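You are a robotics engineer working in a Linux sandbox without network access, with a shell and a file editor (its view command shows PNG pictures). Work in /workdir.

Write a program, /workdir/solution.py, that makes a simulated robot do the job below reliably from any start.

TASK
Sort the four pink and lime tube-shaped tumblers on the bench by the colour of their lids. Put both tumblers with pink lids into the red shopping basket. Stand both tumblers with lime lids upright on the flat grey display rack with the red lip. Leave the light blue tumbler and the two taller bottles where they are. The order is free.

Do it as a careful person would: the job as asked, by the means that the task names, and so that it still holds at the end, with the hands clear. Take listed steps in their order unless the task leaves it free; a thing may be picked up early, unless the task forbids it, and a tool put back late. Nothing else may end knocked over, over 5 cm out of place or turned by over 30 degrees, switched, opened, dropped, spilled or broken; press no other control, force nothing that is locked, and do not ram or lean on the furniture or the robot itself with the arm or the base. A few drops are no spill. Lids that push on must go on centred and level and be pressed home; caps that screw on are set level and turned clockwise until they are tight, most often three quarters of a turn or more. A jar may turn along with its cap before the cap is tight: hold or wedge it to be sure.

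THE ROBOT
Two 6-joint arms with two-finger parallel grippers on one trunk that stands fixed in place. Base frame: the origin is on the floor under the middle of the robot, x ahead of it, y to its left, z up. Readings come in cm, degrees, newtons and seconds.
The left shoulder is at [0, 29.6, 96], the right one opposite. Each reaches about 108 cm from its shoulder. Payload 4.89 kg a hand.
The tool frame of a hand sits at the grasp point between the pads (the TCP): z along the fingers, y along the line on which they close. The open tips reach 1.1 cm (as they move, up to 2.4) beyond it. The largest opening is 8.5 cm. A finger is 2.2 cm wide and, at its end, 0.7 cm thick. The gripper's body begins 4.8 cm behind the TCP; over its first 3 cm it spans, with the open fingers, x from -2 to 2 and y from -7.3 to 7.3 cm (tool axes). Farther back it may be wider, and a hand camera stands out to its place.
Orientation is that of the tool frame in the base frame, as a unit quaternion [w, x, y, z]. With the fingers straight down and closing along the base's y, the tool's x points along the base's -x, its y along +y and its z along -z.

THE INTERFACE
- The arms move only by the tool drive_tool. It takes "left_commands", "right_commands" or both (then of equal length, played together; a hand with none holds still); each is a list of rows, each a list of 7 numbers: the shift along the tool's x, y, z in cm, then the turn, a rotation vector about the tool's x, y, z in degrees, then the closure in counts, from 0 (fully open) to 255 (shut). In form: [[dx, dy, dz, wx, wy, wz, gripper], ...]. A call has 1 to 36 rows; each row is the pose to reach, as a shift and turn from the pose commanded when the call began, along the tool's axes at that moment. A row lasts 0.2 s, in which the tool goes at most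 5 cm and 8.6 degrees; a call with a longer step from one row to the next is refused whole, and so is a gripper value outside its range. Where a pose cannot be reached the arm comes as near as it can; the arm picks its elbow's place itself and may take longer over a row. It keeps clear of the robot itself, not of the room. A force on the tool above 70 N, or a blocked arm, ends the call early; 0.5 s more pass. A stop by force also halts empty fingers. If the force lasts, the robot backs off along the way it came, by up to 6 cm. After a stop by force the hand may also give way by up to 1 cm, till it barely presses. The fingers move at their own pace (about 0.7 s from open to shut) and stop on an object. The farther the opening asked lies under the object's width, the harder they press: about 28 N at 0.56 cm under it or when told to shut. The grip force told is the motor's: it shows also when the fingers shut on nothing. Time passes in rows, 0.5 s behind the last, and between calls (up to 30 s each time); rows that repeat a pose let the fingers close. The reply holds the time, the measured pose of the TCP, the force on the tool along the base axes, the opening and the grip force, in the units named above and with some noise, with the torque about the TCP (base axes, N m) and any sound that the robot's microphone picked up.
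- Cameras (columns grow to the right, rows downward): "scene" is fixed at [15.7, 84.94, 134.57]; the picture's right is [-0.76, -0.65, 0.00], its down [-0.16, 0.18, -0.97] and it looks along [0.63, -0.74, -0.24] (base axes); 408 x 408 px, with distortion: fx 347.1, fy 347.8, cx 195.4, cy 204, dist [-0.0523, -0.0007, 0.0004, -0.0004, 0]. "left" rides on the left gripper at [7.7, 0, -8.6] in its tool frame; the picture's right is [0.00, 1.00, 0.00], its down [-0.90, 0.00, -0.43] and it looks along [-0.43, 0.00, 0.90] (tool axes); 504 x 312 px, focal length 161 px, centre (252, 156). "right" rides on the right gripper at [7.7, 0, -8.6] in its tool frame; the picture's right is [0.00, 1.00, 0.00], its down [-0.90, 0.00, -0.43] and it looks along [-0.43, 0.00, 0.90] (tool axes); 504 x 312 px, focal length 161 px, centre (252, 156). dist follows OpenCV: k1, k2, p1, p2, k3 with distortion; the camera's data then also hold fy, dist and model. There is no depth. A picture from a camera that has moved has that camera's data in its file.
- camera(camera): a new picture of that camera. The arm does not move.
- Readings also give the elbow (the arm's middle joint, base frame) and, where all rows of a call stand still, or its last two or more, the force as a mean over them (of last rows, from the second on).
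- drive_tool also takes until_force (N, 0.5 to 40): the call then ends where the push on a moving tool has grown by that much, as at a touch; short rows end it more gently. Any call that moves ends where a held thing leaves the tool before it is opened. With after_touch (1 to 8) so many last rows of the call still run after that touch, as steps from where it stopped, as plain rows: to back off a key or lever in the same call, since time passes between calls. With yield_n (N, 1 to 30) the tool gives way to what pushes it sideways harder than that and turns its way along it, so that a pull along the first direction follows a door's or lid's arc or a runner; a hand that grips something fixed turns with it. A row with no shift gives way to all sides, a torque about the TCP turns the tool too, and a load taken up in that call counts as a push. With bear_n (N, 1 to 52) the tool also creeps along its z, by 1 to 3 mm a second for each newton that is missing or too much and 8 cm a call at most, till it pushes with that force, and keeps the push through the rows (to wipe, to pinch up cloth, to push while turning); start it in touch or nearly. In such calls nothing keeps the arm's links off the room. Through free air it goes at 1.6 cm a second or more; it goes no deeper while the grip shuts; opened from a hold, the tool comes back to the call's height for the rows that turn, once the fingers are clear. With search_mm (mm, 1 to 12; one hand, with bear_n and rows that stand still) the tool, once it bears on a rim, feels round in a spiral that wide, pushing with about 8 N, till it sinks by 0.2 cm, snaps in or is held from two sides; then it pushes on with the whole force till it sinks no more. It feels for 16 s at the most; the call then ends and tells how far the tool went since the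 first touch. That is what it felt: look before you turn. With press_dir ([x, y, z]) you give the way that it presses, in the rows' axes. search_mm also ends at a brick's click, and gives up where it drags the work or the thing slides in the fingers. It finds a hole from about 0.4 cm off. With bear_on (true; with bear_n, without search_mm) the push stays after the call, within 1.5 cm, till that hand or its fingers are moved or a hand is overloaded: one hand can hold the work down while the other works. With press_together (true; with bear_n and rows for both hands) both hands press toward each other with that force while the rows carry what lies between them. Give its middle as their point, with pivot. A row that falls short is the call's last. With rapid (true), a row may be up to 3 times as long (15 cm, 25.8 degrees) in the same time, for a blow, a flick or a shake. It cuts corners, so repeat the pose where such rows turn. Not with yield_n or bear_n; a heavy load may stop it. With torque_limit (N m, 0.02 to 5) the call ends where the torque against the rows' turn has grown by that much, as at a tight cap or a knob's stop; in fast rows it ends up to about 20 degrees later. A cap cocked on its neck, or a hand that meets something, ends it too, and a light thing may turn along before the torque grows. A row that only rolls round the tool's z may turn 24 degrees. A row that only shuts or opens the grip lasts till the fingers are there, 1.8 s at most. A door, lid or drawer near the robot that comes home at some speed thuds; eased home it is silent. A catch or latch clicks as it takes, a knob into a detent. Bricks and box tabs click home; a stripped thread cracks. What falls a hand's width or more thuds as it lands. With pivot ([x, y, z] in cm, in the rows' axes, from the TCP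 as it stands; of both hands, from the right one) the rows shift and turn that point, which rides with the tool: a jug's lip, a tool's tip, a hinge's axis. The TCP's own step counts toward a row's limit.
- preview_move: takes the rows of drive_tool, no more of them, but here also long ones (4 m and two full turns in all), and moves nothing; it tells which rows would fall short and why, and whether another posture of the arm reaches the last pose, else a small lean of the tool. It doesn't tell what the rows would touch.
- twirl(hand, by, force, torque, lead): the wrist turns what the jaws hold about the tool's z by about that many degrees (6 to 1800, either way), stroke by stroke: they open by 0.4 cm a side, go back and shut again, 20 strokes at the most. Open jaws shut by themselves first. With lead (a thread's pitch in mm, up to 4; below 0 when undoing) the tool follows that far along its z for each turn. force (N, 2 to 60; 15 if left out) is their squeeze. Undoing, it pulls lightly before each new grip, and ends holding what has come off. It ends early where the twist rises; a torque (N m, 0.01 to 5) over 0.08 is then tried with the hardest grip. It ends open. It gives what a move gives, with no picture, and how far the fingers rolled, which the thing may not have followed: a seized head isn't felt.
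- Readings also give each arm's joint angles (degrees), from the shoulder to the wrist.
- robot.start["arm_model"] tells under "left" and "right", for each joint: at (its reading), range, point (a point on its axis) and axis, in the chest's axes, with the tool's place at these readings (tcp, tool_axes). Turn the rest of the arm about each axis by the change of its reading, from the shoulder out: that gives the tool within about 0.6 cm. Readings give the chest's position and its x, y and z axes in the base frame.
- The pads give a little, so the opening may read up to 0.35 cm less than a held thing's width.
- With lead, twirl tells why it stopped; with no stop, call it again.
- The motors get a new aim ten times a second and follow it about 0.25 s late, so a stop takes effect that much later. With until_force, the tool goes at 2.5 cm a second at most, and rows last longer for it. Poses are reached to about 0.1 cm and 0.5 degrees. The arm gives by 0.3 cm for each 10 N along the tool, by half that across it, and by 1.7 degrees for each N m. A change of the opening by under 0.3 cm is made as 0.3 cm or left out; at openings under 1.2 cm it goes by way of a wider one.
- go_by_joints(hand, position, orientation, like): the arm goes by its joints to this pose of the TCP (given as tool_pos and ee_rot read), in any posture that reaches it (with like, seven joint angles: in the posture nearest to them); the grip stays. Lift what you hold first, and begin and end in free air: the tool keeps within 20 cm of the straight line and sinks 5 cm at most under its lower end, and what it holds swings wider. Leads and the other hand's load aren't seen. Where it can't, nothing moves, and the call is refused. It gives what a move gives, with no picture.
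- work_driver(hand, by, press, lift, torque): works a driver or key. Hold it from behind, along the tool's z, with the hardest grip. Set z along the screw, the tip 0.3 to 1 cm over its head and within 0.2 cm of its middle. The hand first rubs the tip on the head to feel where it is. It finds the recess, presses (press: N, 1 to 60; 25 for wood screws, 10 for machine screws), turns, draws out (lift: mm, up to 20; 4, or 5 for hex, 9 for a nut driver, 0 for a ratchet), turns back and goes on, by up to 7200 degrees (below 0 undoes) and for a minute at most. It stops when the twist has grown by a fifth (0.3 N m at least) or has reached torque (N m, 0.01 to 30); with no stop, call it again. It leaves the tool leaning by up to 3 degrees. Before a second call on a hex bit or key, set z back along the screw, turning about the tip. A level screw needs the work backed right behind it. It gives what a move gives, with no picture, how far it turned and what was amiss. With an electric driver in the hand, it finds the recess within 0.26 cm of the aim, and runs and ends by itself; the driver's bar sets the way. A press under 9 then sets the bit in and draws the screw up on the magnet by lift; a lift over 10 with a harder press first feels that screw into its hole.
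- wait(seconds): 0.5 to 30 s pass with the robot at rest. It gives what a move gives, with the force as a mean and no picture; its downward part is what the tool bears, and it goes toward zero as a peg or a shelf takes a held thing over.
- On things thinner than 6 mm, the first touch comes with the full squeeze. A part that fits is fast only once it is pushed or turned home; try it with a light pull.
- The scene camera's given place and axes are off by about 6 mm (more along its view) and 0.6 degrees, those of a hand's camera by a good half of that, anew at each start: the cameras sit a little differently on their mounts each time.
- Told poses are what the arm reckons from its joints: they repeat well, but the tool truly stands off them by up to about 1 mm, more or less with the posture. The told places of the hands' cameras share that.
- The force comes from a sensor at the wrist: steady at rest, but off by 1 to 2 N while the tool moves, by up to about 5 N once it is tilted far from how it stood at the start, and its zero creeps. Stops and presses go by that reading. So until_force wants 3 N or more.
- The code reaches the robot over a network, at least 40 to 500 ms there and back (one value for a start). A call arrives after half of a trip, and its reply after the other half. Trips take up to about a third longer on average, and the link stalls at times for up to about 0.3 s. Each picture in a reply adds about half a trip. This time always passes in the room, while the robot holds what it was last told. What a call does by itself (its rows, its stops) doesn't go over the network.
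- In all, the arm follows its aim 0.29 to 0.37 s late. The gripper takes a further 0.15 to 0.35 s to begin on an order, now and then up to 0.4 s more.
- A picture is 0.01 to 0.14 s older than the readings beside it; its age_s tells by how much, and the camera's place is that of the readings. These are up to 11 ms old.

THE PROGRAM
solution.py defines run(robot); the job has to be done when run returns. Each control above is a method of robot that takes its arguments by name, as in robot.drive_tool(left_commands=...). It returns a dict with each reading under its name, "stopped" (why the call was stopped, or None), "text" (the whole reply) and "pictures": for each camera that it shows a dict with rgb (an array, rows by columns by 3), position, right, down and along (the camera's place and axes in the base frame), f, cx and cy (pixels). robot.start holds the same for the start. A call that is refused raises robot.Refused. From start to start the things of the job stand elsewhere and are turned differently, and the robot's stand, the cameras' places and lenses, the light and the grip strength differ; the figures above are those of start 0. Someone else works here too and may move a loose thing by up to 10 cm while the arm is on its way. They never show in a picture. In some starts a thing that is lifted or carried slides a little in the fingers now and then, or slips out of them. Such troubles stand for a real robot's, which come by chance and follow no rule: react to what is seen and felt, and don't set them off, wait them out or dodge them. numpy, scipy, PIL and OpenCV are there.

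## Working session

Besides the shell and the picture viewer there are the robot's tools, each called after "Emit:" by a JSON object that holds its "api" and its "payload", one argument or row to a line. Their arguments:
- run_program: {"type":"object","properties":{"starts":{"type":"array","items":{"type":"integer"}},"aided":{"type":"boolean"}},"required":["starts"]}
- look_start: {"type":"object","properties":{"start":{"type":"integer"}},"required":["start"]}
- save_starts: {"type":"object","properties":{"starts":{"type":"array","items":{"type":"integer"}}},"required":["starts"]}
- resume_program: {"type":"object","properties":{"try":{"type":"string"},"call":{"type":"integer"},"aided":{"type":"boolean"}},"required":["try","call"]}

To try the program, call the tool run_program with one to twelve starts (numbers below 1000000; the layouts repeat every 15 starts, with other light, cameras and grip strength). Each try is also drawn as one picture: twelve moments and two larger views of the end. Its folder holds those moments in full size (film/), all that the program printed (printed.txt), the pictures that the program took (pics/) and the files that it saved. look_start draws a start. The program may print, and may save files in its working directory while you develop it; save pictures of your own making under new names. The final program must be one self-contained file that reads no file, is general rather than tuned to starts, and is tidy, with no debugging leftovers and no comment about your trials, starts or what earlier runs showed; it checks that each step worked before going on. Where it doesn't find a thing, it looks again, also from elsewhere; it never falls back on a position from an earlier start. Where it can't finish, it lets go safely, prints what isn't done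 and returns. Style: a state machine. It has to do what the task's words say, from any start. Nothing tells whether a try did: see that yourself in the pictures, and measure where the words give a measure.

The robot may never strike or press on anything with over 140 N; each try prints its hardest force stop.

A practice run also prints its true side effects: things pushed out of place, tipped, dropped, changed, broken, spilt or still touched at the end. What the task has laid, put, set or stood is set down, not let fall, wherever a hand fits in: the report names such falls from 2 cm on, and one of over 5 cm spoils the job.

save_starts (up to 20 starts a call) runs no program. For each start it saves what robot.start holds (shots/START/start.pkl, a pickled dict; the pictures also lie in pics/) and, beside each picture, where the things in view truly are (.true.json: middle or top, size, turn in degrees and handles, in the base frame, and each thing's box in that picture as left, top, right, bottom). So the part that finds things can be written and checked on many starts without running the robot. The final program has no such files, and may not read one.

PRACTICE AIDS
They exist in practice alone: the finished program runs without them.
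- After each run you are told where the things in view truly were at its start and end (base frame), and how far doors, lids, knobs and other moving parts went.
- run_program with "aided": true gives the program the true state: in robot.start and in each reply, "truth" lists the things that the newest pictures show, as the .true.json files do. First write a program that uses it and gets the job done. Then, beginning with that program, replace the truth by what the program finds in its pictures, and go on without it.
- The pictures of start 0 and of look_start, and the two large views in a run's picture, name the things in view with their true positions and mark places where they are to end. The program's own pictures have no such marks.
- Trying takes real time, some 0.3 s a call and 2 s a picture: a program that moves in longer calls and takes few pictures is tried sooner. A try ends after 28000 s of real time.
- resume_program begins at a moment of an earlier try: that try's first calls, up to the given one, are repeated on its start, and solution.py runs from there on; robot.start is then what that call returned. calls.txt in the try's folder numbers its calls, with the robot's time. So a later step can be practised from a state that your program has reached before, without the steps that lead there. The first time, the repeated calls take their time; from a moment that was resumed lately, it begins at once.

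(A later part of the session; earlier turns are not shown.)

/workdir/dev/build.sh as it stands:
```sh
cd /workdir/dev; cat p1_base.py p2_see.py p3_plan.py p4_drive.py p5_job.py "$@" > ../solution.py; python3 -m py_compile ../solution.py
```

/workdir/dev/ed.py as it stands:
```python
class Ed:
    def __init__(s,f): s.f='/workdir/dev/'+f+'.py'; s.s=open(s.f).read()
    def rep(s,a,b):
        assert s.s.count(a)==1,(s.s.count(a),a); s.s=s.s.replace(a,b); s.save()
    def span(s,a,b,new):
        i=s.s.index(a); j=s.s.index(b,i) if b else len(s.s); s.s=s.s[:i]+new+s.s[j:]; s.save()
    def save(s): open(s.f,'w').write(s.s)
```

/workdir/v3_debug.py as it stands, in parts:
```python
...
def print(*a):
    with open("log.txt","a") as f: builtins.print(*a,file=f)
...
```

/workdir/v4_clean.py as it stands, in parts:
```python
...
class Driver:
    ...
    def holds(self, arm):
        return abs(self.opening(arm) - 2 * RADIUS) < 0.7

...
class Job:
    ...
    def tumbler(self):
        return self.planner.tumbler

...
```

```bash
cd /workdir/runs/017_start45014; head -50 calls.txt | cut -c1-150; ls pics | head -40 | tr '\n' ' '
```

```text
1 5.5 s drive_tool
2 5.8 s camera
3 6.2 s camera
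4 11.9 s drive_tool
5 12.2 s camera
6 12.6 s camera
7 17.8 s drive_tool
8 20.5 s drive_tool
9 23.0 s drive_tool
10 23.3 s camera
11 23.8 s camera
12 29.4 s drive_tool
13 29.7 s camera
14 30.1 s camera
15 35.7 s drive_tool
16 35.9 s camera
17 38.6 s drive_tool
18 38.9 s camera
19 41.4 s drive_tool
20 41.6 s camera
21 42.0 s camera
22 46.4 s drive_tool
23 46.6 s camera
24 47.1 s camera
25 49.0 s drive_tool
26 53.2 s drive_tool
27 55.5 s drive_tool
28 58.2 s drive_tool
29 61.6 s drive_tool
30 61.8 s camera
31 62.2 s camera
32 69.3 s drive_tool
33 69.5 s camera
34 69.9 s camera
35 75.1 s drive_tool
36 77.8 s drive_tool
37 80.7 s drive_tool
38 81.0 s camera
39 81.4 s camera
40 88.2 s drive_tool
41 88.4 s camera
42 88.8 s camera
43 94.3 s drive_tool
44 94.6 s camera
45 97.3 s drive_tool
46 97.5 s camera
47 100.0 s drive_tool
48 100.3 s camera
49 100.8 s camera
50 105.0 s drive_tool
000_left.json 000_left.png 000_right.json 000_right.png 000_scene.json 000_scene.png 003_left.json 003_left.png 004_right.json 004_right.png 007_right.json 007_right.png 008_left.json 008_left.png 014_left.json 014_left.png 015_right.json 015_right.png 018_right.json 018_right.png 019_left.json 019_left.png 022_left.json 022_left.png 024_left.json 024_left.png 027_left.json 027_left.png 028_right.json 028_right.png 031_left.json 031_left.png 032_right.json 032_right.png 040_left.json 040_left.png 041_right.json 041_right.png 044_right.json 044_right.png 
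```

```bash
cd /workdir/dev; sh build.sh debug.py
```

```text
(no output)
```

Emit:
{"api": "run_program", "payload": {
  "starts": [45014],
  "aided": true
}}

```text
start 45014: the program ran to its end; ended at 228 s after 107 calls; force stops 0; side effects: none; picture: runs/018_start45014/film.png
truly, at the start (base frame, cm): travel tumbler middle [66.8, -8.7, 89.7], turned 29.0 degrees; shopping basket middle [92.0, -36.0, 91.5], turned 90.0 degrees; travel tumbler middle [85.1, -7.5, 89.7], turned 22.0 degrees; lime travel tumbler middle [80.4, 29.7, 89.7], turned -177.0 degrees; counter display stand middle [102.0, 18.0, 83.6], turned -90.0 degrees; lime travel tumbler middle [80.7, 6.3, 89.7], turned 74.0 degrees; tumbler lid middle [66.8, -8.7, 98.5], turned 29.0 degrees
truly, at the end (base frame, cm): travel tumbler middle [92.2, -28.5, 90.1], turned 65.0 degrees; shopping basket middle [92.0, -36.0, 91.5], turned 90.0 degrees; travel tumbler middle [92.4, -39.4, 90.1], turned 112.0 degrees; lime travel tumbler middle [98.1, 7.3, 91.9], turned -87.0 degrees; counter display stand middle [102.0, 18.0, 83.6], turned -90.0 degrees; lime travel tumbler middle [105.5, 24.3, 91.9], turned 88.0 degrees; shopping basket right handle middle [91.9, -19.8, 103.4], turned to 90.0 degrees (shut 90.0, open -12.0); tumbler lid middle [92.2, -28.5, 98.9], turned 65.0 degrees
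truly, parts that move: shopping basket right handle turns from 90 (shut) to -12 (open) degrees: 90 at the start, 90 to 90 on the way, 90 at the end; print key slides from 0 (shut) to 2 (open) mm: -0 at the start, -0 to -0 on the way, -0 at the end; power key slides from 0 (shut) to 2 (open) mm: -0 at the start, -0 to -0 on the way, -0 at the end; label roll lid turns from 0 (shut) to 105 (open) degrees: -0 at the start, -0 to -0 on the way, -0 at the end; shopping basket left handle turns from 90 (shut) to -12 (open) degrees: 90 at the start, 90 to 90 on the way, 90 at the end
```

```bash
cd /workdir/dev; sh build.sh; cmp ../solution.py ../v4_clean.py; cd ..; grep -E "approach>|grip>|STOP|open hand|plan>" runs/018*/log.txt | cut -c1-170; python3 - <<'EOF'
import pickle,glob
sh=pickle.load(open(glob.glob('/workdir/runs/018*/shots.pkl')[0],'rb'))
for i,s in enumerate(sh[:26]):
    if s[1]=='left': print(i,s[0],[t.get('middle') for t in s[3] if t.get('name')=='lime travel tumbler'])
EOF
```

```text
5.5 #2 plan>APPROACH (1.8s) lime left [80.9 29.9 90. ] z[ 0.7 -0.2 -0.7] -> rack True [97.9  7.6 96.6] z[ 0.6 -0.3 -0.7] c0.9
11.7 #2 approach>GRIP (0.1s) [ 80.3  30.  104.5] w8.51 F[0.6, 1.1, 0.6] at[80.9 29.8 90. ]
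   STOP stopped in row 18 (left hand): the force on the tool changed by as muc
The open hand met something; looking again.
17.5 #4 grip>LET_GO (0.0s) [80.2 30.  95.6] w8.51 F[0.3, 1.0, 0.1]
22.8 #6 plan>APPROACH (1.7s) lime left [80.9 29.9 90. ] z[ 0.6 -0.4 -0.7] -> rack True [97.9  7.5 96.6] z[ 0.6 -0.3 -0.7] c1.1
28.8 #6 approach>GRIP (0.1s) [ 80.3  30.1 104.4] w8.51 F[-0.5, 0.6, 0.8] at[81.  29.6 90. ]
   STOP stopped in row 18 (left hand): the force on the tool changed by as muc
The open hand met something; looking again.
34.6 #8 grip>LET_GO (0.0s) [80.5 30.1 95.7] w8.51 F[-0.7, 0.9, 1.9]
39.9 #10 plan>APPROACH (1.7s) lime left [80.9 29.9 90. ] z[-0.3 -0.6 -0.7] -> rack True [97.9  7.6 96.6] z[ 0.6 -0.3 -0.7] c1.5
47.6 #10 approach>GRIP (0.1s) [ 81.3  30.5 104.5] w8.51 F[-1.9, -1.5, 0.1] at[80.4 29.1 90. ]
57.3 #12 grip>LIFT (0.0s) [80.8 29.8 94.5] w5.6 F[-2.0, -0.8, 3.1]
81.4 #20 plan>APPROACH (2.3s) lime left [81.1  6.5 90. ] z[ 0.6 -0.4 -0.7] -> rack True [105.5  24.5  96.6] z[ 0.7 -0.2 -0.7] c1.0
88.6 #20 approach>GRIP (0.1s) [ 80.5   6.9 104.4] w8.51 F[-0.6, 0.9, 1.1] at[81.2  6.2 90. ]
97.5 #22 grip>LIFT (0.0s) [80.6  6.7 94.3] w5.36 F[-0.5, 0.7, 1.0]
120.5 #30 plan>APPROACH (4.2s) pink right [67.1 -8.5 90. ] z[ 0.6  0.4 -0.7] -> basket True [ 92.1 -29.3  94.8] z[ 0.2  0.7 -0.7] c3.3
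129.3 #30 approach>GRIP (0.1s) [ 66.6  -8.9 104.4] w8.51 F[-3.4, 0.4, -3.0] at[66.9 -8.9 90. ]
138.3 #32 grip>LIFT (0.0s) [66.3 -9.2 94.4] w5.47 F[-3.9, -0.3, -2.2]
166.2 #42 plan>APPROACH (2.8s) pink right [85.5 -7.5 90. ] z[ 0.6 -0.3 -0.7] -> basket True [ 92.1 -40.2  94.8] z[ 0.3  0.6 -0.7] c5.4
181.4 #42 approach>GRIP (0.2s) [ 85.   -7.2 104.5] w8.51 F[0.1, -1.0, 1.6] at[85.  -7.7 90. ]
190.5 #44 grip>LIFT (0.0s) [84.4 -7.3 94.4] w5.6 F[0.2, -1.1, 1.5]
226.9 #54 plan>REPORT (0.0s) 
0 survey [None, None]
3 approach [None, None]
4 survey [None, None]
7 approach [None, None]
8 survey [None, None]
11 approach [None, None]
12 grip [None, None]
13 lift [None, None]
14 lift [None, None]
16 carry [None, None]
18 survey [None, None]
21 approach [None, None]
22 grip [None, None]
23 lift [None, None]
24 lift [None, None]
```

```bash
cd /workdir/dev; cat > /tmp/e.py <<'EOF'
from ed import Ed
e=Ed('p5_job')
docs={'survey':'Raises both hands and finds everything anew, which also checks the last move.',
'search':'Looks from other places for what the survey missed.',
'plan':'Chooses the next tumbler, with the arm, the grip and the place for it.',
'approach':'Hovers over the tumbler and checks from close by that the plan still holds.',
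'grip':'Lowers the open hand, shuts it and checks by the opening that it has the tumbler.',
'lift':'Raises the tumbler a little and checks that it hangs free.',
'carry':'Takes the tumbler to above its place, checking the load after each leg.',
'set_down':'Lowers the tumbler until it is felt to rest.',
'put_back':'Returns the tumbler to where it was taken, or else lowers it where it is.',
'let_go':'Opens the hand and draws it clear.',
'report':'Prints what the last pictures show to be done and not done.'}
for k,v in docs.items(): e.rep(f'    def {k}(self):\n',f'    def {k}(self):\n        """{v}"""\n')
EOF
PYTHONPATH=. python3 /tmp/e.py; sh build.sh; cd ..; diff v4_clean.py solution.py | grep -c '^[<>]'; wc -l solution.py; tail -5 solution.py; grep -n -i -E "open\(|pickle|truth|spy|debug|falsif" solution.py; cp solution.py v5_clean.py
```

```text
11
1400 solution.py
        return State.SURVEY if self.rounds < MAX_ROUNDS else State.REPORT


def run(robot):
    Job(robot).run()
```

Emit:
{"api": "run_program", "payload": {
  "starts": [210001,225002,240004,255006,270008,285009,300003,315013,330007,345014,360010,375000]
}}

```text
start 210001: the program ran to its end; ended at 183 s after 109 calls; force stops 0; side effects: none; picture: runs/019_start210001/film.png
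truly, at the start (base frame, cm): travel tumbler middle [70.1, -3.8, 89.7], turned 161.0 degrees; shopping basket middle [92.0, -26.0, 91.5], turned 90.0 degrees; travel tumbler middle [91.5, 2.9, 89.7], turned 162.0 degrees; lime travel tumbler middle [77.5, 21.8, 89.7], turned -11.0 degrees; counter display stand middle [101.8, 33.7, 83.6], turned 100.0 degrees; lime travel tumbler middle [79.4, 5.2, 89.7], turned -86.0 degrees; tumbler lid middle [70.1, -3.8, 98.5], turned 161.0 degrees
truly, at the end (base frame, cm): travel tumbler middle [91.9, -18.0, 90.1], turned -158.0 degrees; shopping basket middle [92.0, -26.0, 91.5], turned 90.0 degrees; travel tumbler middle [92.4, -31.4, 90.1], turned 161.0 degrees; lime travel tumbler middle [104.9, 23.5, 91.9], turned -6.0 degrees; counter display stand middle [101.8, 33.7, 83.6], turned 100.0 degrees; lime travel tumbler middle [104.1, 40.9, 91.9], turned -61.0 degrees; shopping basket left handle middle [91.9, -42.2, 103.4], turned to 90.0 degrees (shut 90.0, open -12.0); shopping basket right handle middle [91.9, -9.8, 103.4], turned to 90.0 degrees (shut 90.0, open -12.0); tumbler lid middle [92.4, -31.4, 98.9], turned 161.0 degrees; tumbler lid middle [91.9, -18.0, 98.9], turned -158.0 degrees
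truly, parts that move: shopping basket right handle turns from 90 (shut) to -12 (open) degrees: 90 at the start, 90 to 90 on the way, 90 at the end; shopping basket left handle turns from 90 (shut) to -12 (open) degrees: 90 at the start, 90 to 90 on the way, 90 at the end; print key slides from 0 (shut) to 2 (open) mm: -0 at the start, -0 to -0 on the way, -0 at the end; label roll lid turns from 0 (shut) to 105 (open) degrees: -0 at the start, -0 to -0 on the way, -0 at the end; power key slides from 0 (shut) to 2 (open) mm: -0 at the start, -0 to -0 on the way, -0 at the end
Done: 2 of 2 tumblers with pink lids seen in the basket.
Done: 2 of 2 tumblers with lime lids seen upright on the rack.

start 225002: the program ran to its end; ended at 167 s after 91 calls; force stops 0; side effects: none; picture: runs/019_start225002/film.png
truly, at the start (base frame, cm): travel tumbler middle [65.8, -8.1, 89.7], turned 72.0 degrees; shopping basket middle [92.0, -36.0, 91.5], turned 90.0 degrees; travel tumbler middle [86.1, -5.1, 89.7], turned -89.0 degrees; lime travel tumbler middle [67.0, 19.7, 89.7], turned 48.0 degrees; counter display stand middle [99.8, 20.9, 83.6], turned -89.0 degrees; lime travel tumbler middle [79.5, 7.9, 89.7], turned 84.0 degrees; tumbler lid middle [65.8, -8.1, 98.5], turned 72.0 degrees
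truly, at the end (base frame, cm): travel tumbler middle [91.7, -29.1, 90.1], turned 107.0 degrees; shopping basket middle [92.0, -36.0, 91.5], turned 90.0 degrees; travel tumbler middle [91.7, -39.8, 90.1], turned -22.0 degrees; lime travel tumbler middle [95.7, 28.7, 91.9], turned 53.0 degrees; counter display stand middle [99.8, 20.9, 83.6], turned -89.0 degrees; lime travel tumbler middle [96.0, 9.4, 91.9], turned 89.0 degrees; shopping basket right handle middle [91.9, -19.8, 103.4], turned to 90.0 degrees (shut 90.0, open -12.0); tumbler lid middle [91.7, -29.1, 98.9], turned 107.0 degrees
truly, parts that move: shopping basket right handle turns from 90 (shut) to -12 (open) degrees: 90 at the start, 90 to 90 on the way, 90 at the end; print key slides from 0 (shut) to 2 (open) mm: -0 at the start, -0 to -0 on the way, -0 at the end; power key slides from 0 (shut) to 2 (open) mm: -0 at the start, -0 to -0 on the way, -0 at the end; label roll lid turns from 0 (shut) to 105 (open) degrees: -0 at the start, -0 to -0 on the way, -0 at the end; shopping basket left handle turns from 90 (shut) to -12 (open) degrees: 90 at the start, 90 to 90 on the way, 90 at the end
Done: 2 of 2 tumblers with pink lids seen in the basket.
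Done: 2 of 2 tumblers with lime lids seen upright on the rack.

start 240004: the program ran to its end; ended at 176 s after 91 calls; force stops 0; side effects: none; picture: runs/019_start240004/film.png
truly, at the start (base frame, cm): travel tumbler middle [66.0, -10.1, 89.7], turned 70.0 degrees; shopping basket middle [92.0, -36.0, 91.5], turned 90.0 degrees; travel tumbler middle [85.6, -7.7, 89.7], turned 138.0 degrees; lime travel tumbler middle [83.4, 18.6, 89.7], turned -15.0 degrees; counter display stand middle [102.0, 18.0, 83.6], turned -90.0 degrees; lime travel tumbler middle [74.1, 5.3, 89.7], turned -52.0 degrees; tumbler lid middle [66.0, -10.1, 98.5], turned 70.0 degrees; tumbler lid middle [74.1, 5.3, 98.5], turned -52.0 degrees
truly, at the end (base frame, cm): travel tumbler middle [92.4, -28.7, 90.1], turned 106.0 degrees; shopping basket middle [92.0, -36.0, 91.5], turned 90.0 degrees; travel tumbler middle [93.1, -41.5, 90.1], turned -140.0 degrees; lime travel tumbler middle [106.2, 24.3, 91.9], turned -10.0 degrees; counter display stand middle [102.0, 18.0, 83.6], turned -90.0 degrees; lime travel tumbler middle [98.9, 7.1, 91.9], turned -47.0 degrees; shopping basket right handle middle [91.9, -19.8, 103.4], turned to 90.0 degrees (shut 90.0, open -12.0); tumbler lid middle [92.4, -28.7, 98.9], turned 106.0 degrees
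truly, parts that move: shopping basket right handle turns from 90 (shut) to -12 (open) degrees: 90 at the start, 90 to 90 on the way, 90 at the end; print key slides from 0 (shut) to 2 (open) mm: -0 at the start, -0 to -0 on the way, -0 at the end; label roll lid turns from 0 (shut) to 105 (open) degrees: -0 at the start, -0 to -0 on the way, -0 at the end; shopping basket left handle turns from 90 (shut) to -12 (open) degrees: 90 at the start, 90 to 90 on the way, 90 at the end
Done: 2 of 2 tumblers with pink lids seen in the basket.
Done: 2 of 2 tumblers with lime lids seen upright on the rack.

start 255006: the program ran to its end; ended at 209 s after 111 calls; force stops 0; side effects: none; picture: runs/019_start255006/film.png
truly, at the start (base frame, cm): travel tumbler middle [73.1, 1.1, 89.7], turned -13.0 degrees; shopping basket middle [92.0, -26.0, 91.5], turned 90.0 degrees; travel tumbler middle [95.4, 0.9, 89.7], turned 169.0 degrees; lime travel tumbler middle [80.9, 30.3, 89.7], turned 178.0 degrees; counter display stand middle [102.0, 28.0, 83.6], turned -90.0 degrees; lime travel tumbler middle [75.4, 15.7, 89.7], turned 170.0 degrees
truly, at the end (base frame, cm): travel tumbler middle [91.6, -18.1, 90.1], turned 62.0 degrees; shopping basket middle [92.0, -26.0, 91.5], turned 90.0 degrees; travel tumbler middle [92.0, -31.3, 90.1], turned -156.0 degrees; lime travel tumbler middle [105.5, 28.1, 91.9], turned 173.0 degrees; counter display stand middle [102.0, 28.0, 83.6], turned -90.0 degrees; lime travel tumbler middle [98.2, 16.8, 91.9], turned 171.0 degrees; shopping basket left handle middle [91.9, -42.2, 103.4], turned to 90.0 degrees (shut 90.0, open -12.0); shopping basket right handle middle [91.9, -9.8, 103.4], turned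 to 90.0 degrees (shut 90.0, open -12.0); tumbler lid middle [92.0, -31.3, 98.9], turned -156.0 degrees; tumbler lid middle [91.6, -18.1, 98.9], turned 62.0 degrees
truly, parts that move: shopping basket right handle turns from 90 (shut) to -12 (open) degrees: 90 at the start, 90 to 90 on the way, 90 at the end; shopping basket left handle turns from 90 (shut) to -12 (open) degrees: 90 at the start, 90 to 90 on the way, 90 at the end; print key slides from 0 (shut) to 2 (open) mm: -0 at the start, -0 to -0 on the way, -0 at the end
Done: 2 of 2 tumblers with pink lids seen in the basket.
Done: 2 of 2 tumblers with lime lids seen upright on the rack.

start 270008: the program ran to its end; ended at 191 s after 112 calls; force stops 0; side effects: none; picture: runs/019_start270008/film.png
truly, at the start (base frame, cm): travel tumbler middle [70.0, 3.5, 89.7], turned 162.0 degrees; shopping basket middle [92.0, -26.0, 91.5], turned 90.0 degrees; travel tumbler middle [92.0, 1.7, 89.7], turned -96.0 degrees; lime travel tumbler middle [71.4, 19.2, 89.7], turned 161.0 degrees; counter display stand middle [102.0, 28.0, 83.6], turned -90.0 degrees; lime travel tumbler middle [79.7, 9.5, 89.7], turned -51.0 degrees; tumbler lid middle [71.4, 19.2, 98.5], turned 161.0 degrees; tumbler lid middle [70.0, 3.5, 98.5], turned 162.0 degrees; tumbler lid middle [79.7, 9.5, 98.5], turned -51.0 degrees
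truly, at the end (base frame, cm): travel tumbler middle [92.0, -18.9, 90.1], turned -171.0 degrees; shopping basket middle [92.0, -26.0, 91.5], turned 90.0 degrees; travel tumbler middle [90.3, -33.9, 90.1], turned -63.0 degrees; lime travel tumbler middle [99.1, 16.5, 91.9], turned 150.0 degrees; counter display stand middle [102.0, 28.0, 83.6], turned -90.0 degrees; lime travel tumbler middle [99.2, 28.6, 91.9], turned -15.0 degrees; tumbler lid middle [90.3, -33.9, 98.9], turned -63.0 degrees; shopping basket right handle middle [91.9, -9.8, 103.4], turned to 90.0 degrees (shut 90.0, open -12.0); shopping basket left handle middle [91.9, -42.2, 103.4], turned to 90.0 degrees (shut 90.0, open -12.0); tumbler lid middle [92.0, -18.9, 98.9], turned -171.0 degrees
truly, parts that move: shopping basket left handle turns from 90 (shut) to -12 (open) degrees: 90 at the start, 90 to 90 on the way, 90 at the end; shopping basket right handle turns from 90 (shut) to -12 (open) degrees: 90 at the start, 90 to 90 on the way, 90 at the end; print key slides from 0 (shut) to 2 (open) mm: -0 at the start, -0 to -0 on the way, -0 at the end
The tumbler slid in the fingers.
Done: 2 of 2 tumblers with pink lids seen in the basket.
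Done: 2 of 2 tumblers with lime lids seen upright on the rack.

start 285009: the program ran to its end; ended at 206 s after 91 calls; force stops 0; side effects: none; picture: runs/019_start285009/film.png
truly, at the start (base frame, cm): travel tumbler middle [71.2, -7.3, 89.7], turned 142.0 degrees; shopping basket middle [97.0, -31.0, 91.5], turned 90.0 degrees; travel tumbler middle [90.9, -2.2, 89.7], turned -16.0 degrees; lime travel tumbler middle [80.9, 30.8, 89.7], turned 30.0 degrees; counter display stand middle [107.0, 23.0, 83.6], turned -90.0 degrees; lime travel tumbler middle [74.4, 17.4, 89.7], turned -7.0 degrees; tumbler lid middle [74.4, 17.4, 98.5], turned -7.0 degrees; tumbler lid middle [80.9, 30.8, 98.5], turned 30.0 degrees; tumbler lid middle [71.2, -7.3, 98.5], turned 142.0 degrees
truly, at the end (base frame, cm): travel tumbler middle [97.4, -23.7, 90.1], turned 163.0 degrees; shopping basket middle [97.0, -31.0, 91.5], turned 90.0 degrees; travel tumbler middle [99.4, -34.9, 90.1], turned 49.0 degrees; lime travel tumbler middle [105.6, 25.1, 91.9], turned 25.0 degrees; counter display stand middle [107.0, 23.0, 83.6], turned -90.0 degrees; lime travel tumbler middle [103.1, 12.1, 91.9], turned -15.0 degrees
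truly, parts that move: shopping basket right handle turns from 90 (shut) to -12 (open) degrees: 90 at the start, 90 to 90 on the way, 90 at the end; print key slides from 0 (shut) to 2 (open) mm: -0 at the start, -0 to -0 on the way, -0 at the end; shopping basket left handle turns from 90 (shut) to -12 (open) degrees: 90 at the start, 90 to 90 on the way, 90 at the end
The tumbler slid in the fingers.
Done: 2 of 2 tumblers with pink lids seen in the basket.
Done: 2 of 2 tumblers with lime lids seen upright on the rack.

start 300003: the program ran to its end; ended at 223 s after 109 calls; force stops 0; side effects: none; picture: runs/019_start300003/film.png
truly, at the start (base frame, cm): travel tumbler middle [71.5, -22.2, 89.7], turned 24.0 degrees; shopping basket middle [92.0, -31.0, 91.5], turned 90.0 degrees; travel tumbler middle [90.0, -7.0, 89.7], turned 0.0 degrees; lime travel tumbler middle [78.0, 18.1, 89.7], turned -77.0 degrees; counter display stand middle [99.8, 28.5, 83.6], turned -81.0 degrees; lime travel tumbler middle [64.5, -4.2, 89.7], turned -161.0 degrees; tumbler lid middle [64.5, -4.2, 98.5], turned -161.0 degrees
truly, at the end (base frame, cm): travel tumbler middle [91.8, -23.0, 90.1], turned 80.0 degrees; shopping basket middle [92.0, -31.0, 91.5], turned 90.0 degrees; travel tumbler middle [95.2, -38.6, 90.1], turned 13.0 degrees; lime travel tumbler middle [96.5, 38.7, 91.9], turned -62.0 degrees; counter display stand middle [99.8, 28.5, 83.6], turned -81.0 degrees; lime travel tumbler middle [97.2, 17.4, 91.9], turned -145.0 degrees; shopping basket right handle middle [91.9, -14.8, 103.4], turned to 90.0 degrees (shut 90.0, open -12.0); tumbler lid middle [91.8, -23.0, 98.9], turned 80.0 degrees
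truly, parts that move: shopping basket right handle turns from 90 (shut) to -12 (open) degrees: 90 at the start, 90 to 90 on the way, 90 at the end; print key slides from 0 (shut) to 2 (open) mm: -0 at the start, -0 to -0 on the way, -0 at the end; power key slides from 0 (shut) to 2 (open) mm: -0 at the start, -0 to -0 on the way, -0 at the end; label roll lid turns from 0 (shut) to 105 (open) degrees: -0 at the start, -0 to -0 on the way, -0 at the end; shopping basket left handle turns from 90 (shut) to -12 (open) degrees: 90 at the start, 90 to 90 on the way, 90 at the end
Done: 2 of 2 tumblers with pink lids seen in the basket.
Done: 2 of 2 tumblers with lime lids seen upright on the rack.

start 315013: the program ran to its end; ended at 210 s after 111 calls; force stops 0; side effects: none; picture: runs/019_start315013/film.png
truly, at the start (base frame, cm): travel tumbler middle [85.0, 0.7, 89.7], turned -171.0 degrees; shopping basket middle [92.0, -31.0, 91.5], turned 90.0 degrees; travel tumbler middle [90.0, -7.0, 89.7], turned 0.0 degrees; lime travel tumbler middle [82.5, 33.4, 89.7], turned -53.0 degrees; counter display stand middle [104.1, 17.5, 83.6], turned -88.0 degrees; lime travel tumbler middle [84.0, 12.3, 89.7], turned -28.0 degrees
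truly, at the end (base frame, cm): travel tumbler middle [92.2, -23.3, 90.1], turned -91.0 degrees; shopping basket middle [92.0, -31.0, 91.5], turned 90.0 degrees; travel tumbler middle [95.0, -38.9, 90.1], turned 17.0 degrees; lime travel tumbler middle [100.7, 6.5, 91.9], turned -68.0 degrees; counter display stand middle [104.1, 17.5, 83.6], turned -88.0 degrees; lime travel tumbler middle [100.1, 23.2, 91.9], turned -19.0 degrees; shopping basket right handle middle [91.9, -14.8, 103.4], turned to 90.0 degrees (shut 90.0, open -12.0); tumbler lid middle [92.2, -23.3, 98.9], turned -91.0 degrees
truly, parts that move: shopping basket right handle turns from 90 (shut) to -12 (open) degrees: 90 at the start, 90 to 90 on the way, 90 at the end; print key slides from 0 (shut) to 2 (open) mm: -0 at the start, -0 to -0 on the way, -0 at the end; power key slides from 0 (shut) to 2 (open) mm: -0 at the start, -0 to -0 on the way, -0 at the end; shopping basket left handle turns from 90 (shut) to -12 (open) degrees: 90 at the start, 90 to 90 on the way, 90 at the end
Done: 2 of 2 tumblers with pink lids seen in the basket.
Done: 2 of 2 tumblers with lime lids seen upright on the rack.

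start 330007: the program ran to its end; ended at 243 s after 116 calls; force stops 0; side effects: none; picture: runs/019_start330007/film.png
truly, at the start (base frame, cm): travel tumbler middle [83.2, -2.5, 89.7], turned -25.0 degrees; shopping basket middle [90.5, -27.1, 91.5], turned -180.0 degrees; travel tumbler middle [94.3, -4.8, 89.7], turned 8.0 degrees; lime travel tumbler middle [69.3, 22.3, 89.7], turned -112.0 degrees; counter display stand middle [107.0, 23.0, 83.6], turned -90.0 degrees; lime travel tumbler middle [86.8, 9.5, 89.7], turned 117.0 degrees; tumbler lid middle [69.3, 22.3, 98.5], turned -112.0 degrees
truly, at the end (base frame, cm): travel tumbler middle [98.3, -27.4, 90.1], turned 50.0 degrees; shopping basket middle [90.5, -27.1, 91.5], turned -180.0 degrees; travel tumbler middle [84.7, -27.8, 90.1], turned 66.0 degrees; lime travel tumbler middle [107.9, 28.8, 91.9], turned -106.0 degrees; counter display stand middle [107.0, 23.0, 83.6], turned -90.0 degrees; lime travel tumbler middle [102.8, 11.5, 91.9], turned 116.0 degrees; shopping basket right handle middle [74.3, -27.2, 103.4], turned to 90.0 degrees (shut 90.0, open -12.0); tumbler lid middle [84.7, -27.8, 98.9], turned 66.0 degrees
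truly, parts that move: shopping basket right handle turns from 90 (shut) to -12 (open) degrees: 90 at the start, 90 to 90 on the way, 90 at the end; print key slides from 0 (shut) to 2 (open) mm: -0 at the start, -0 to -0 on the way, -0 at the end; label roll lid turns from 0 (shut) to 105 (open) degrees: -0 at the start, -0 to -0 on the way, -0 at the end; shopping basket left handle turns from 90 (shut) to -12 (open) degrees: 90 at the start, 90 to 90 on the way, 90 at the end
The tumbler slid in the fingers.
The hold has become too short; taking a new one.
Done: 2 of 2 tumblers with pink lids seen in the basket.
Done: 2 of 2 tumblers with lime lids seen upright on the rack.

start 345014: the program ran to its end; ended at 170 s after 91 calls; force stops 0; side effects: none; picture: runs/019_start345014/film.png
truly, at the start (base frame, cm): travel tumbler middle [66.8, -8.7, 89.7], turned 29.0 degrees; shopping basket middle [92.0, -36.0, 91.5], turned 90.0 degrees; travel tumbler middle [85.1, -7.5, 89.7], turned 22.0 degrees; lime travel tumbler middle [80.4, 29.7, 89.7], turned -177.0 degrees; counter display stand middle [102.0, 18.0, 83.6], turned -90.0 degrees; lime travel tumbler middle [80.7, 6.3, 89.7], turned 74.0 degrees; tumbler lid middle [66.8, -8.7, 98.5], turned 29.0 degrees
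truly, at the end (base frame, cm): travel tumbler middle [92.3, -28.5, 90.1], turned 70.0 degrees; shopping basket middle [92.0, -36.0, 91.5], turned 90.0 degrees; travel tumbler middle [92.3, -39.4, 90.1], turned 108.0 degrees; lime travel tumbler middle [98.2, 7.2, 91.9], turned 169.0 degrees; counter display stand middle [102.0, 18.0, 83.6], turned -90.0 degrees; lime travel tumbler middle [105.7, 24.2, 91.9], turned 89.0 degrees; shopping basket right handle middle [91.9, -19.8, 103.4], turned to 90.0 degrees (shut 90.0, open -12.0); tumbler lid middle [92.3, -28.5, 98.9], turned 70.0 degrees
truly, parts that move: shopping basket right handle turns from 90 (shut) to -12 (open) degrees: 90 at the start, 90 to 90 on the way, 90 at the end; print key slides from 0 (shut) to 2 (open) mm: -0 at the start, -0 to -0 on the way, -0 at the end; power key slides from 0 (shut) to 2 (open) mm: -0 at the start, -0 to -0 on the way, -0 at the end; label roll lid turns from 0 (shut) to 105 (open) degrees: -0 at the start, -0 to -0 on the way, -0 at the end; shopping basket left handle turns from 90 (shut) to -12 (open) degrees: 90 at the start, 90 to 90 on the way, 90 at the end
Done: 2 of 2 tumblers with pink lids seen in the basket.
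Done: 2 of 2 tumblers with lime lids seen upright on the rack.

start 360010: the program ran to its end; ended at 227 s after 127 calls; force stops 0; side effects: none; picture: runs/019_start360010/film.png
truly, at the start (base frame, cm): travel tumbler middle [72.3, -0.7, 89.7], turned 147.0 degrees; shopping basket middle [97.0, -26.0, 91.5], turned 90.0 degrees; travel tumbler middle [90.8, 1.1, 89.7], turned 14.0 degrees; lime travel tumbler middle [72.4, 33.7, 89.7], turned -97.0 degrees; counter display stand middle [107.0, 28.0, 83.6], turned -90.0 degrees; lime travel tumbler middle [74.6, 12.7, 89.7], turned 131.0 degrees; tumbler lid middle [72.3, -0.7, 98.5], turned 147.0 degrees; tumbler lid middle [72.4, 33.7, 98.5], turned -97.0 degrees
truly, at the end (base frame, cm): travel tumbler middle [96.8, -17.6, 90.1], turned -172.0 degrees; shopping basket middle [97.0, -26.0, 91.5], turned 90.0 degrees; travel tumbler middle [97.4, -31.0, 90.1], turned 39.0 degrees; lime travel tumbler middle [107.8, 34.4, 91.9], turned -98.0 degrees; counter display stand middle [107.0, 28.0, 83.6], turned -90.0 degrees; lime travel tumbler middle [102.7, 17.4, 91.9], turned 132.0 degrees
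truly, parts that move: print key slides from 0 (shut) to 2 (open) mm: -0 at the start, -0 to -0 on the way, -0 at the end; label roll lid turns from 0 (shut) to 105 (open) degrees: -0 at the start, -0 to -0 on the way, -0 at the end; shopping basket right handle turns from 90 (shut) to -12 (open) degrees: 90 at the start, 90 to 90 on the way, 90 at the end; shopping basket left handle turns from 90 (shut) to -12 (open) degrees: 90 at the start, 90 to 90 on the way, 90 at the end
The tumbler slid in the fingers.
The hold has become too short; taking a new one.
Done: 2 of 2 tumblers with pink lids seen in the basket.
Done: 2 of 2 tumblers with lime lids seen upright on the rack.

start 375000: the program ran to its end; ended at 199 s after 111 calls; force stops 0; side effects: none; picture: runs/019_start375000/film.png
truly, at the start (base frame, cm): travel tumbler middle [78.1, -3.7, 89.7], turned 134.0 degrees; shopping basket middle [92.0, -31.0, 91.5], turned 90.0 degrees; travel tumbler middle [98.4, -2.5, 89.7], turned -98.0 degrees; lime travel tumbler middle [71.1, 13.8, 89.7], turned -5.0 degrees; counter display stand middle [102.0, 23.0, 83.6], turned -90.0 degrees; lime travel tumbler middle [65.9, 0.5, 89.7], turned -80.0 degrees; tumbler lid middle [65.9, 0.5, 98.5], turned -80.0 degrees; tumbler lid middle [78.1, -3.7, 98.5], turned 134.0 degrees
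truly, at the end (base frame, cm): travel tumbler middle [92.2, -23.6, 90.1], turned -131.0 degrees; shopping basket middle [92.0, -31.0, 91.5], turned 90.0 degrees; travel tumbler middle [95.3, -38.8, 90.1], turned -128.0 degrees; lime travel tumbler middle [106.3, 23.3, 91.9], turned 5.0 degrees; counter display stand middle [102.0, 23.0, 83.6], turned -90.0 degrees; lime travel tumbler middle [98.8, 12.3, 91.9], turned -69.0 degrees; shopping basket right handle middle [91.9, -14.8, 103.4], turned to 90.0 degrees (shut 90.0, open -12.0); tumbler lid middle [92.2, -23.6, 98.9], turned -131.0 degrees
truly, parts that move: shopping basket right handle turns from 90 (shut) to -12 (open) degrees: 90 at the start, 90 to 90 on the way, 90 at the end; print key slides from 0 (shut) to 2 (open) mm: -0 at the start, -0 to -0 on the way, -0 at the end; shopping basket left handle turns from 90 (shut) to -12 (open) degrees: 90 at the start, 90 to 90 on the way, 90 at the end
Done: 2 of 2 tumblers with pink lids seen in the basket.
Done: 2 of 2 tumblers with lime lids seen upright on the rack.
```

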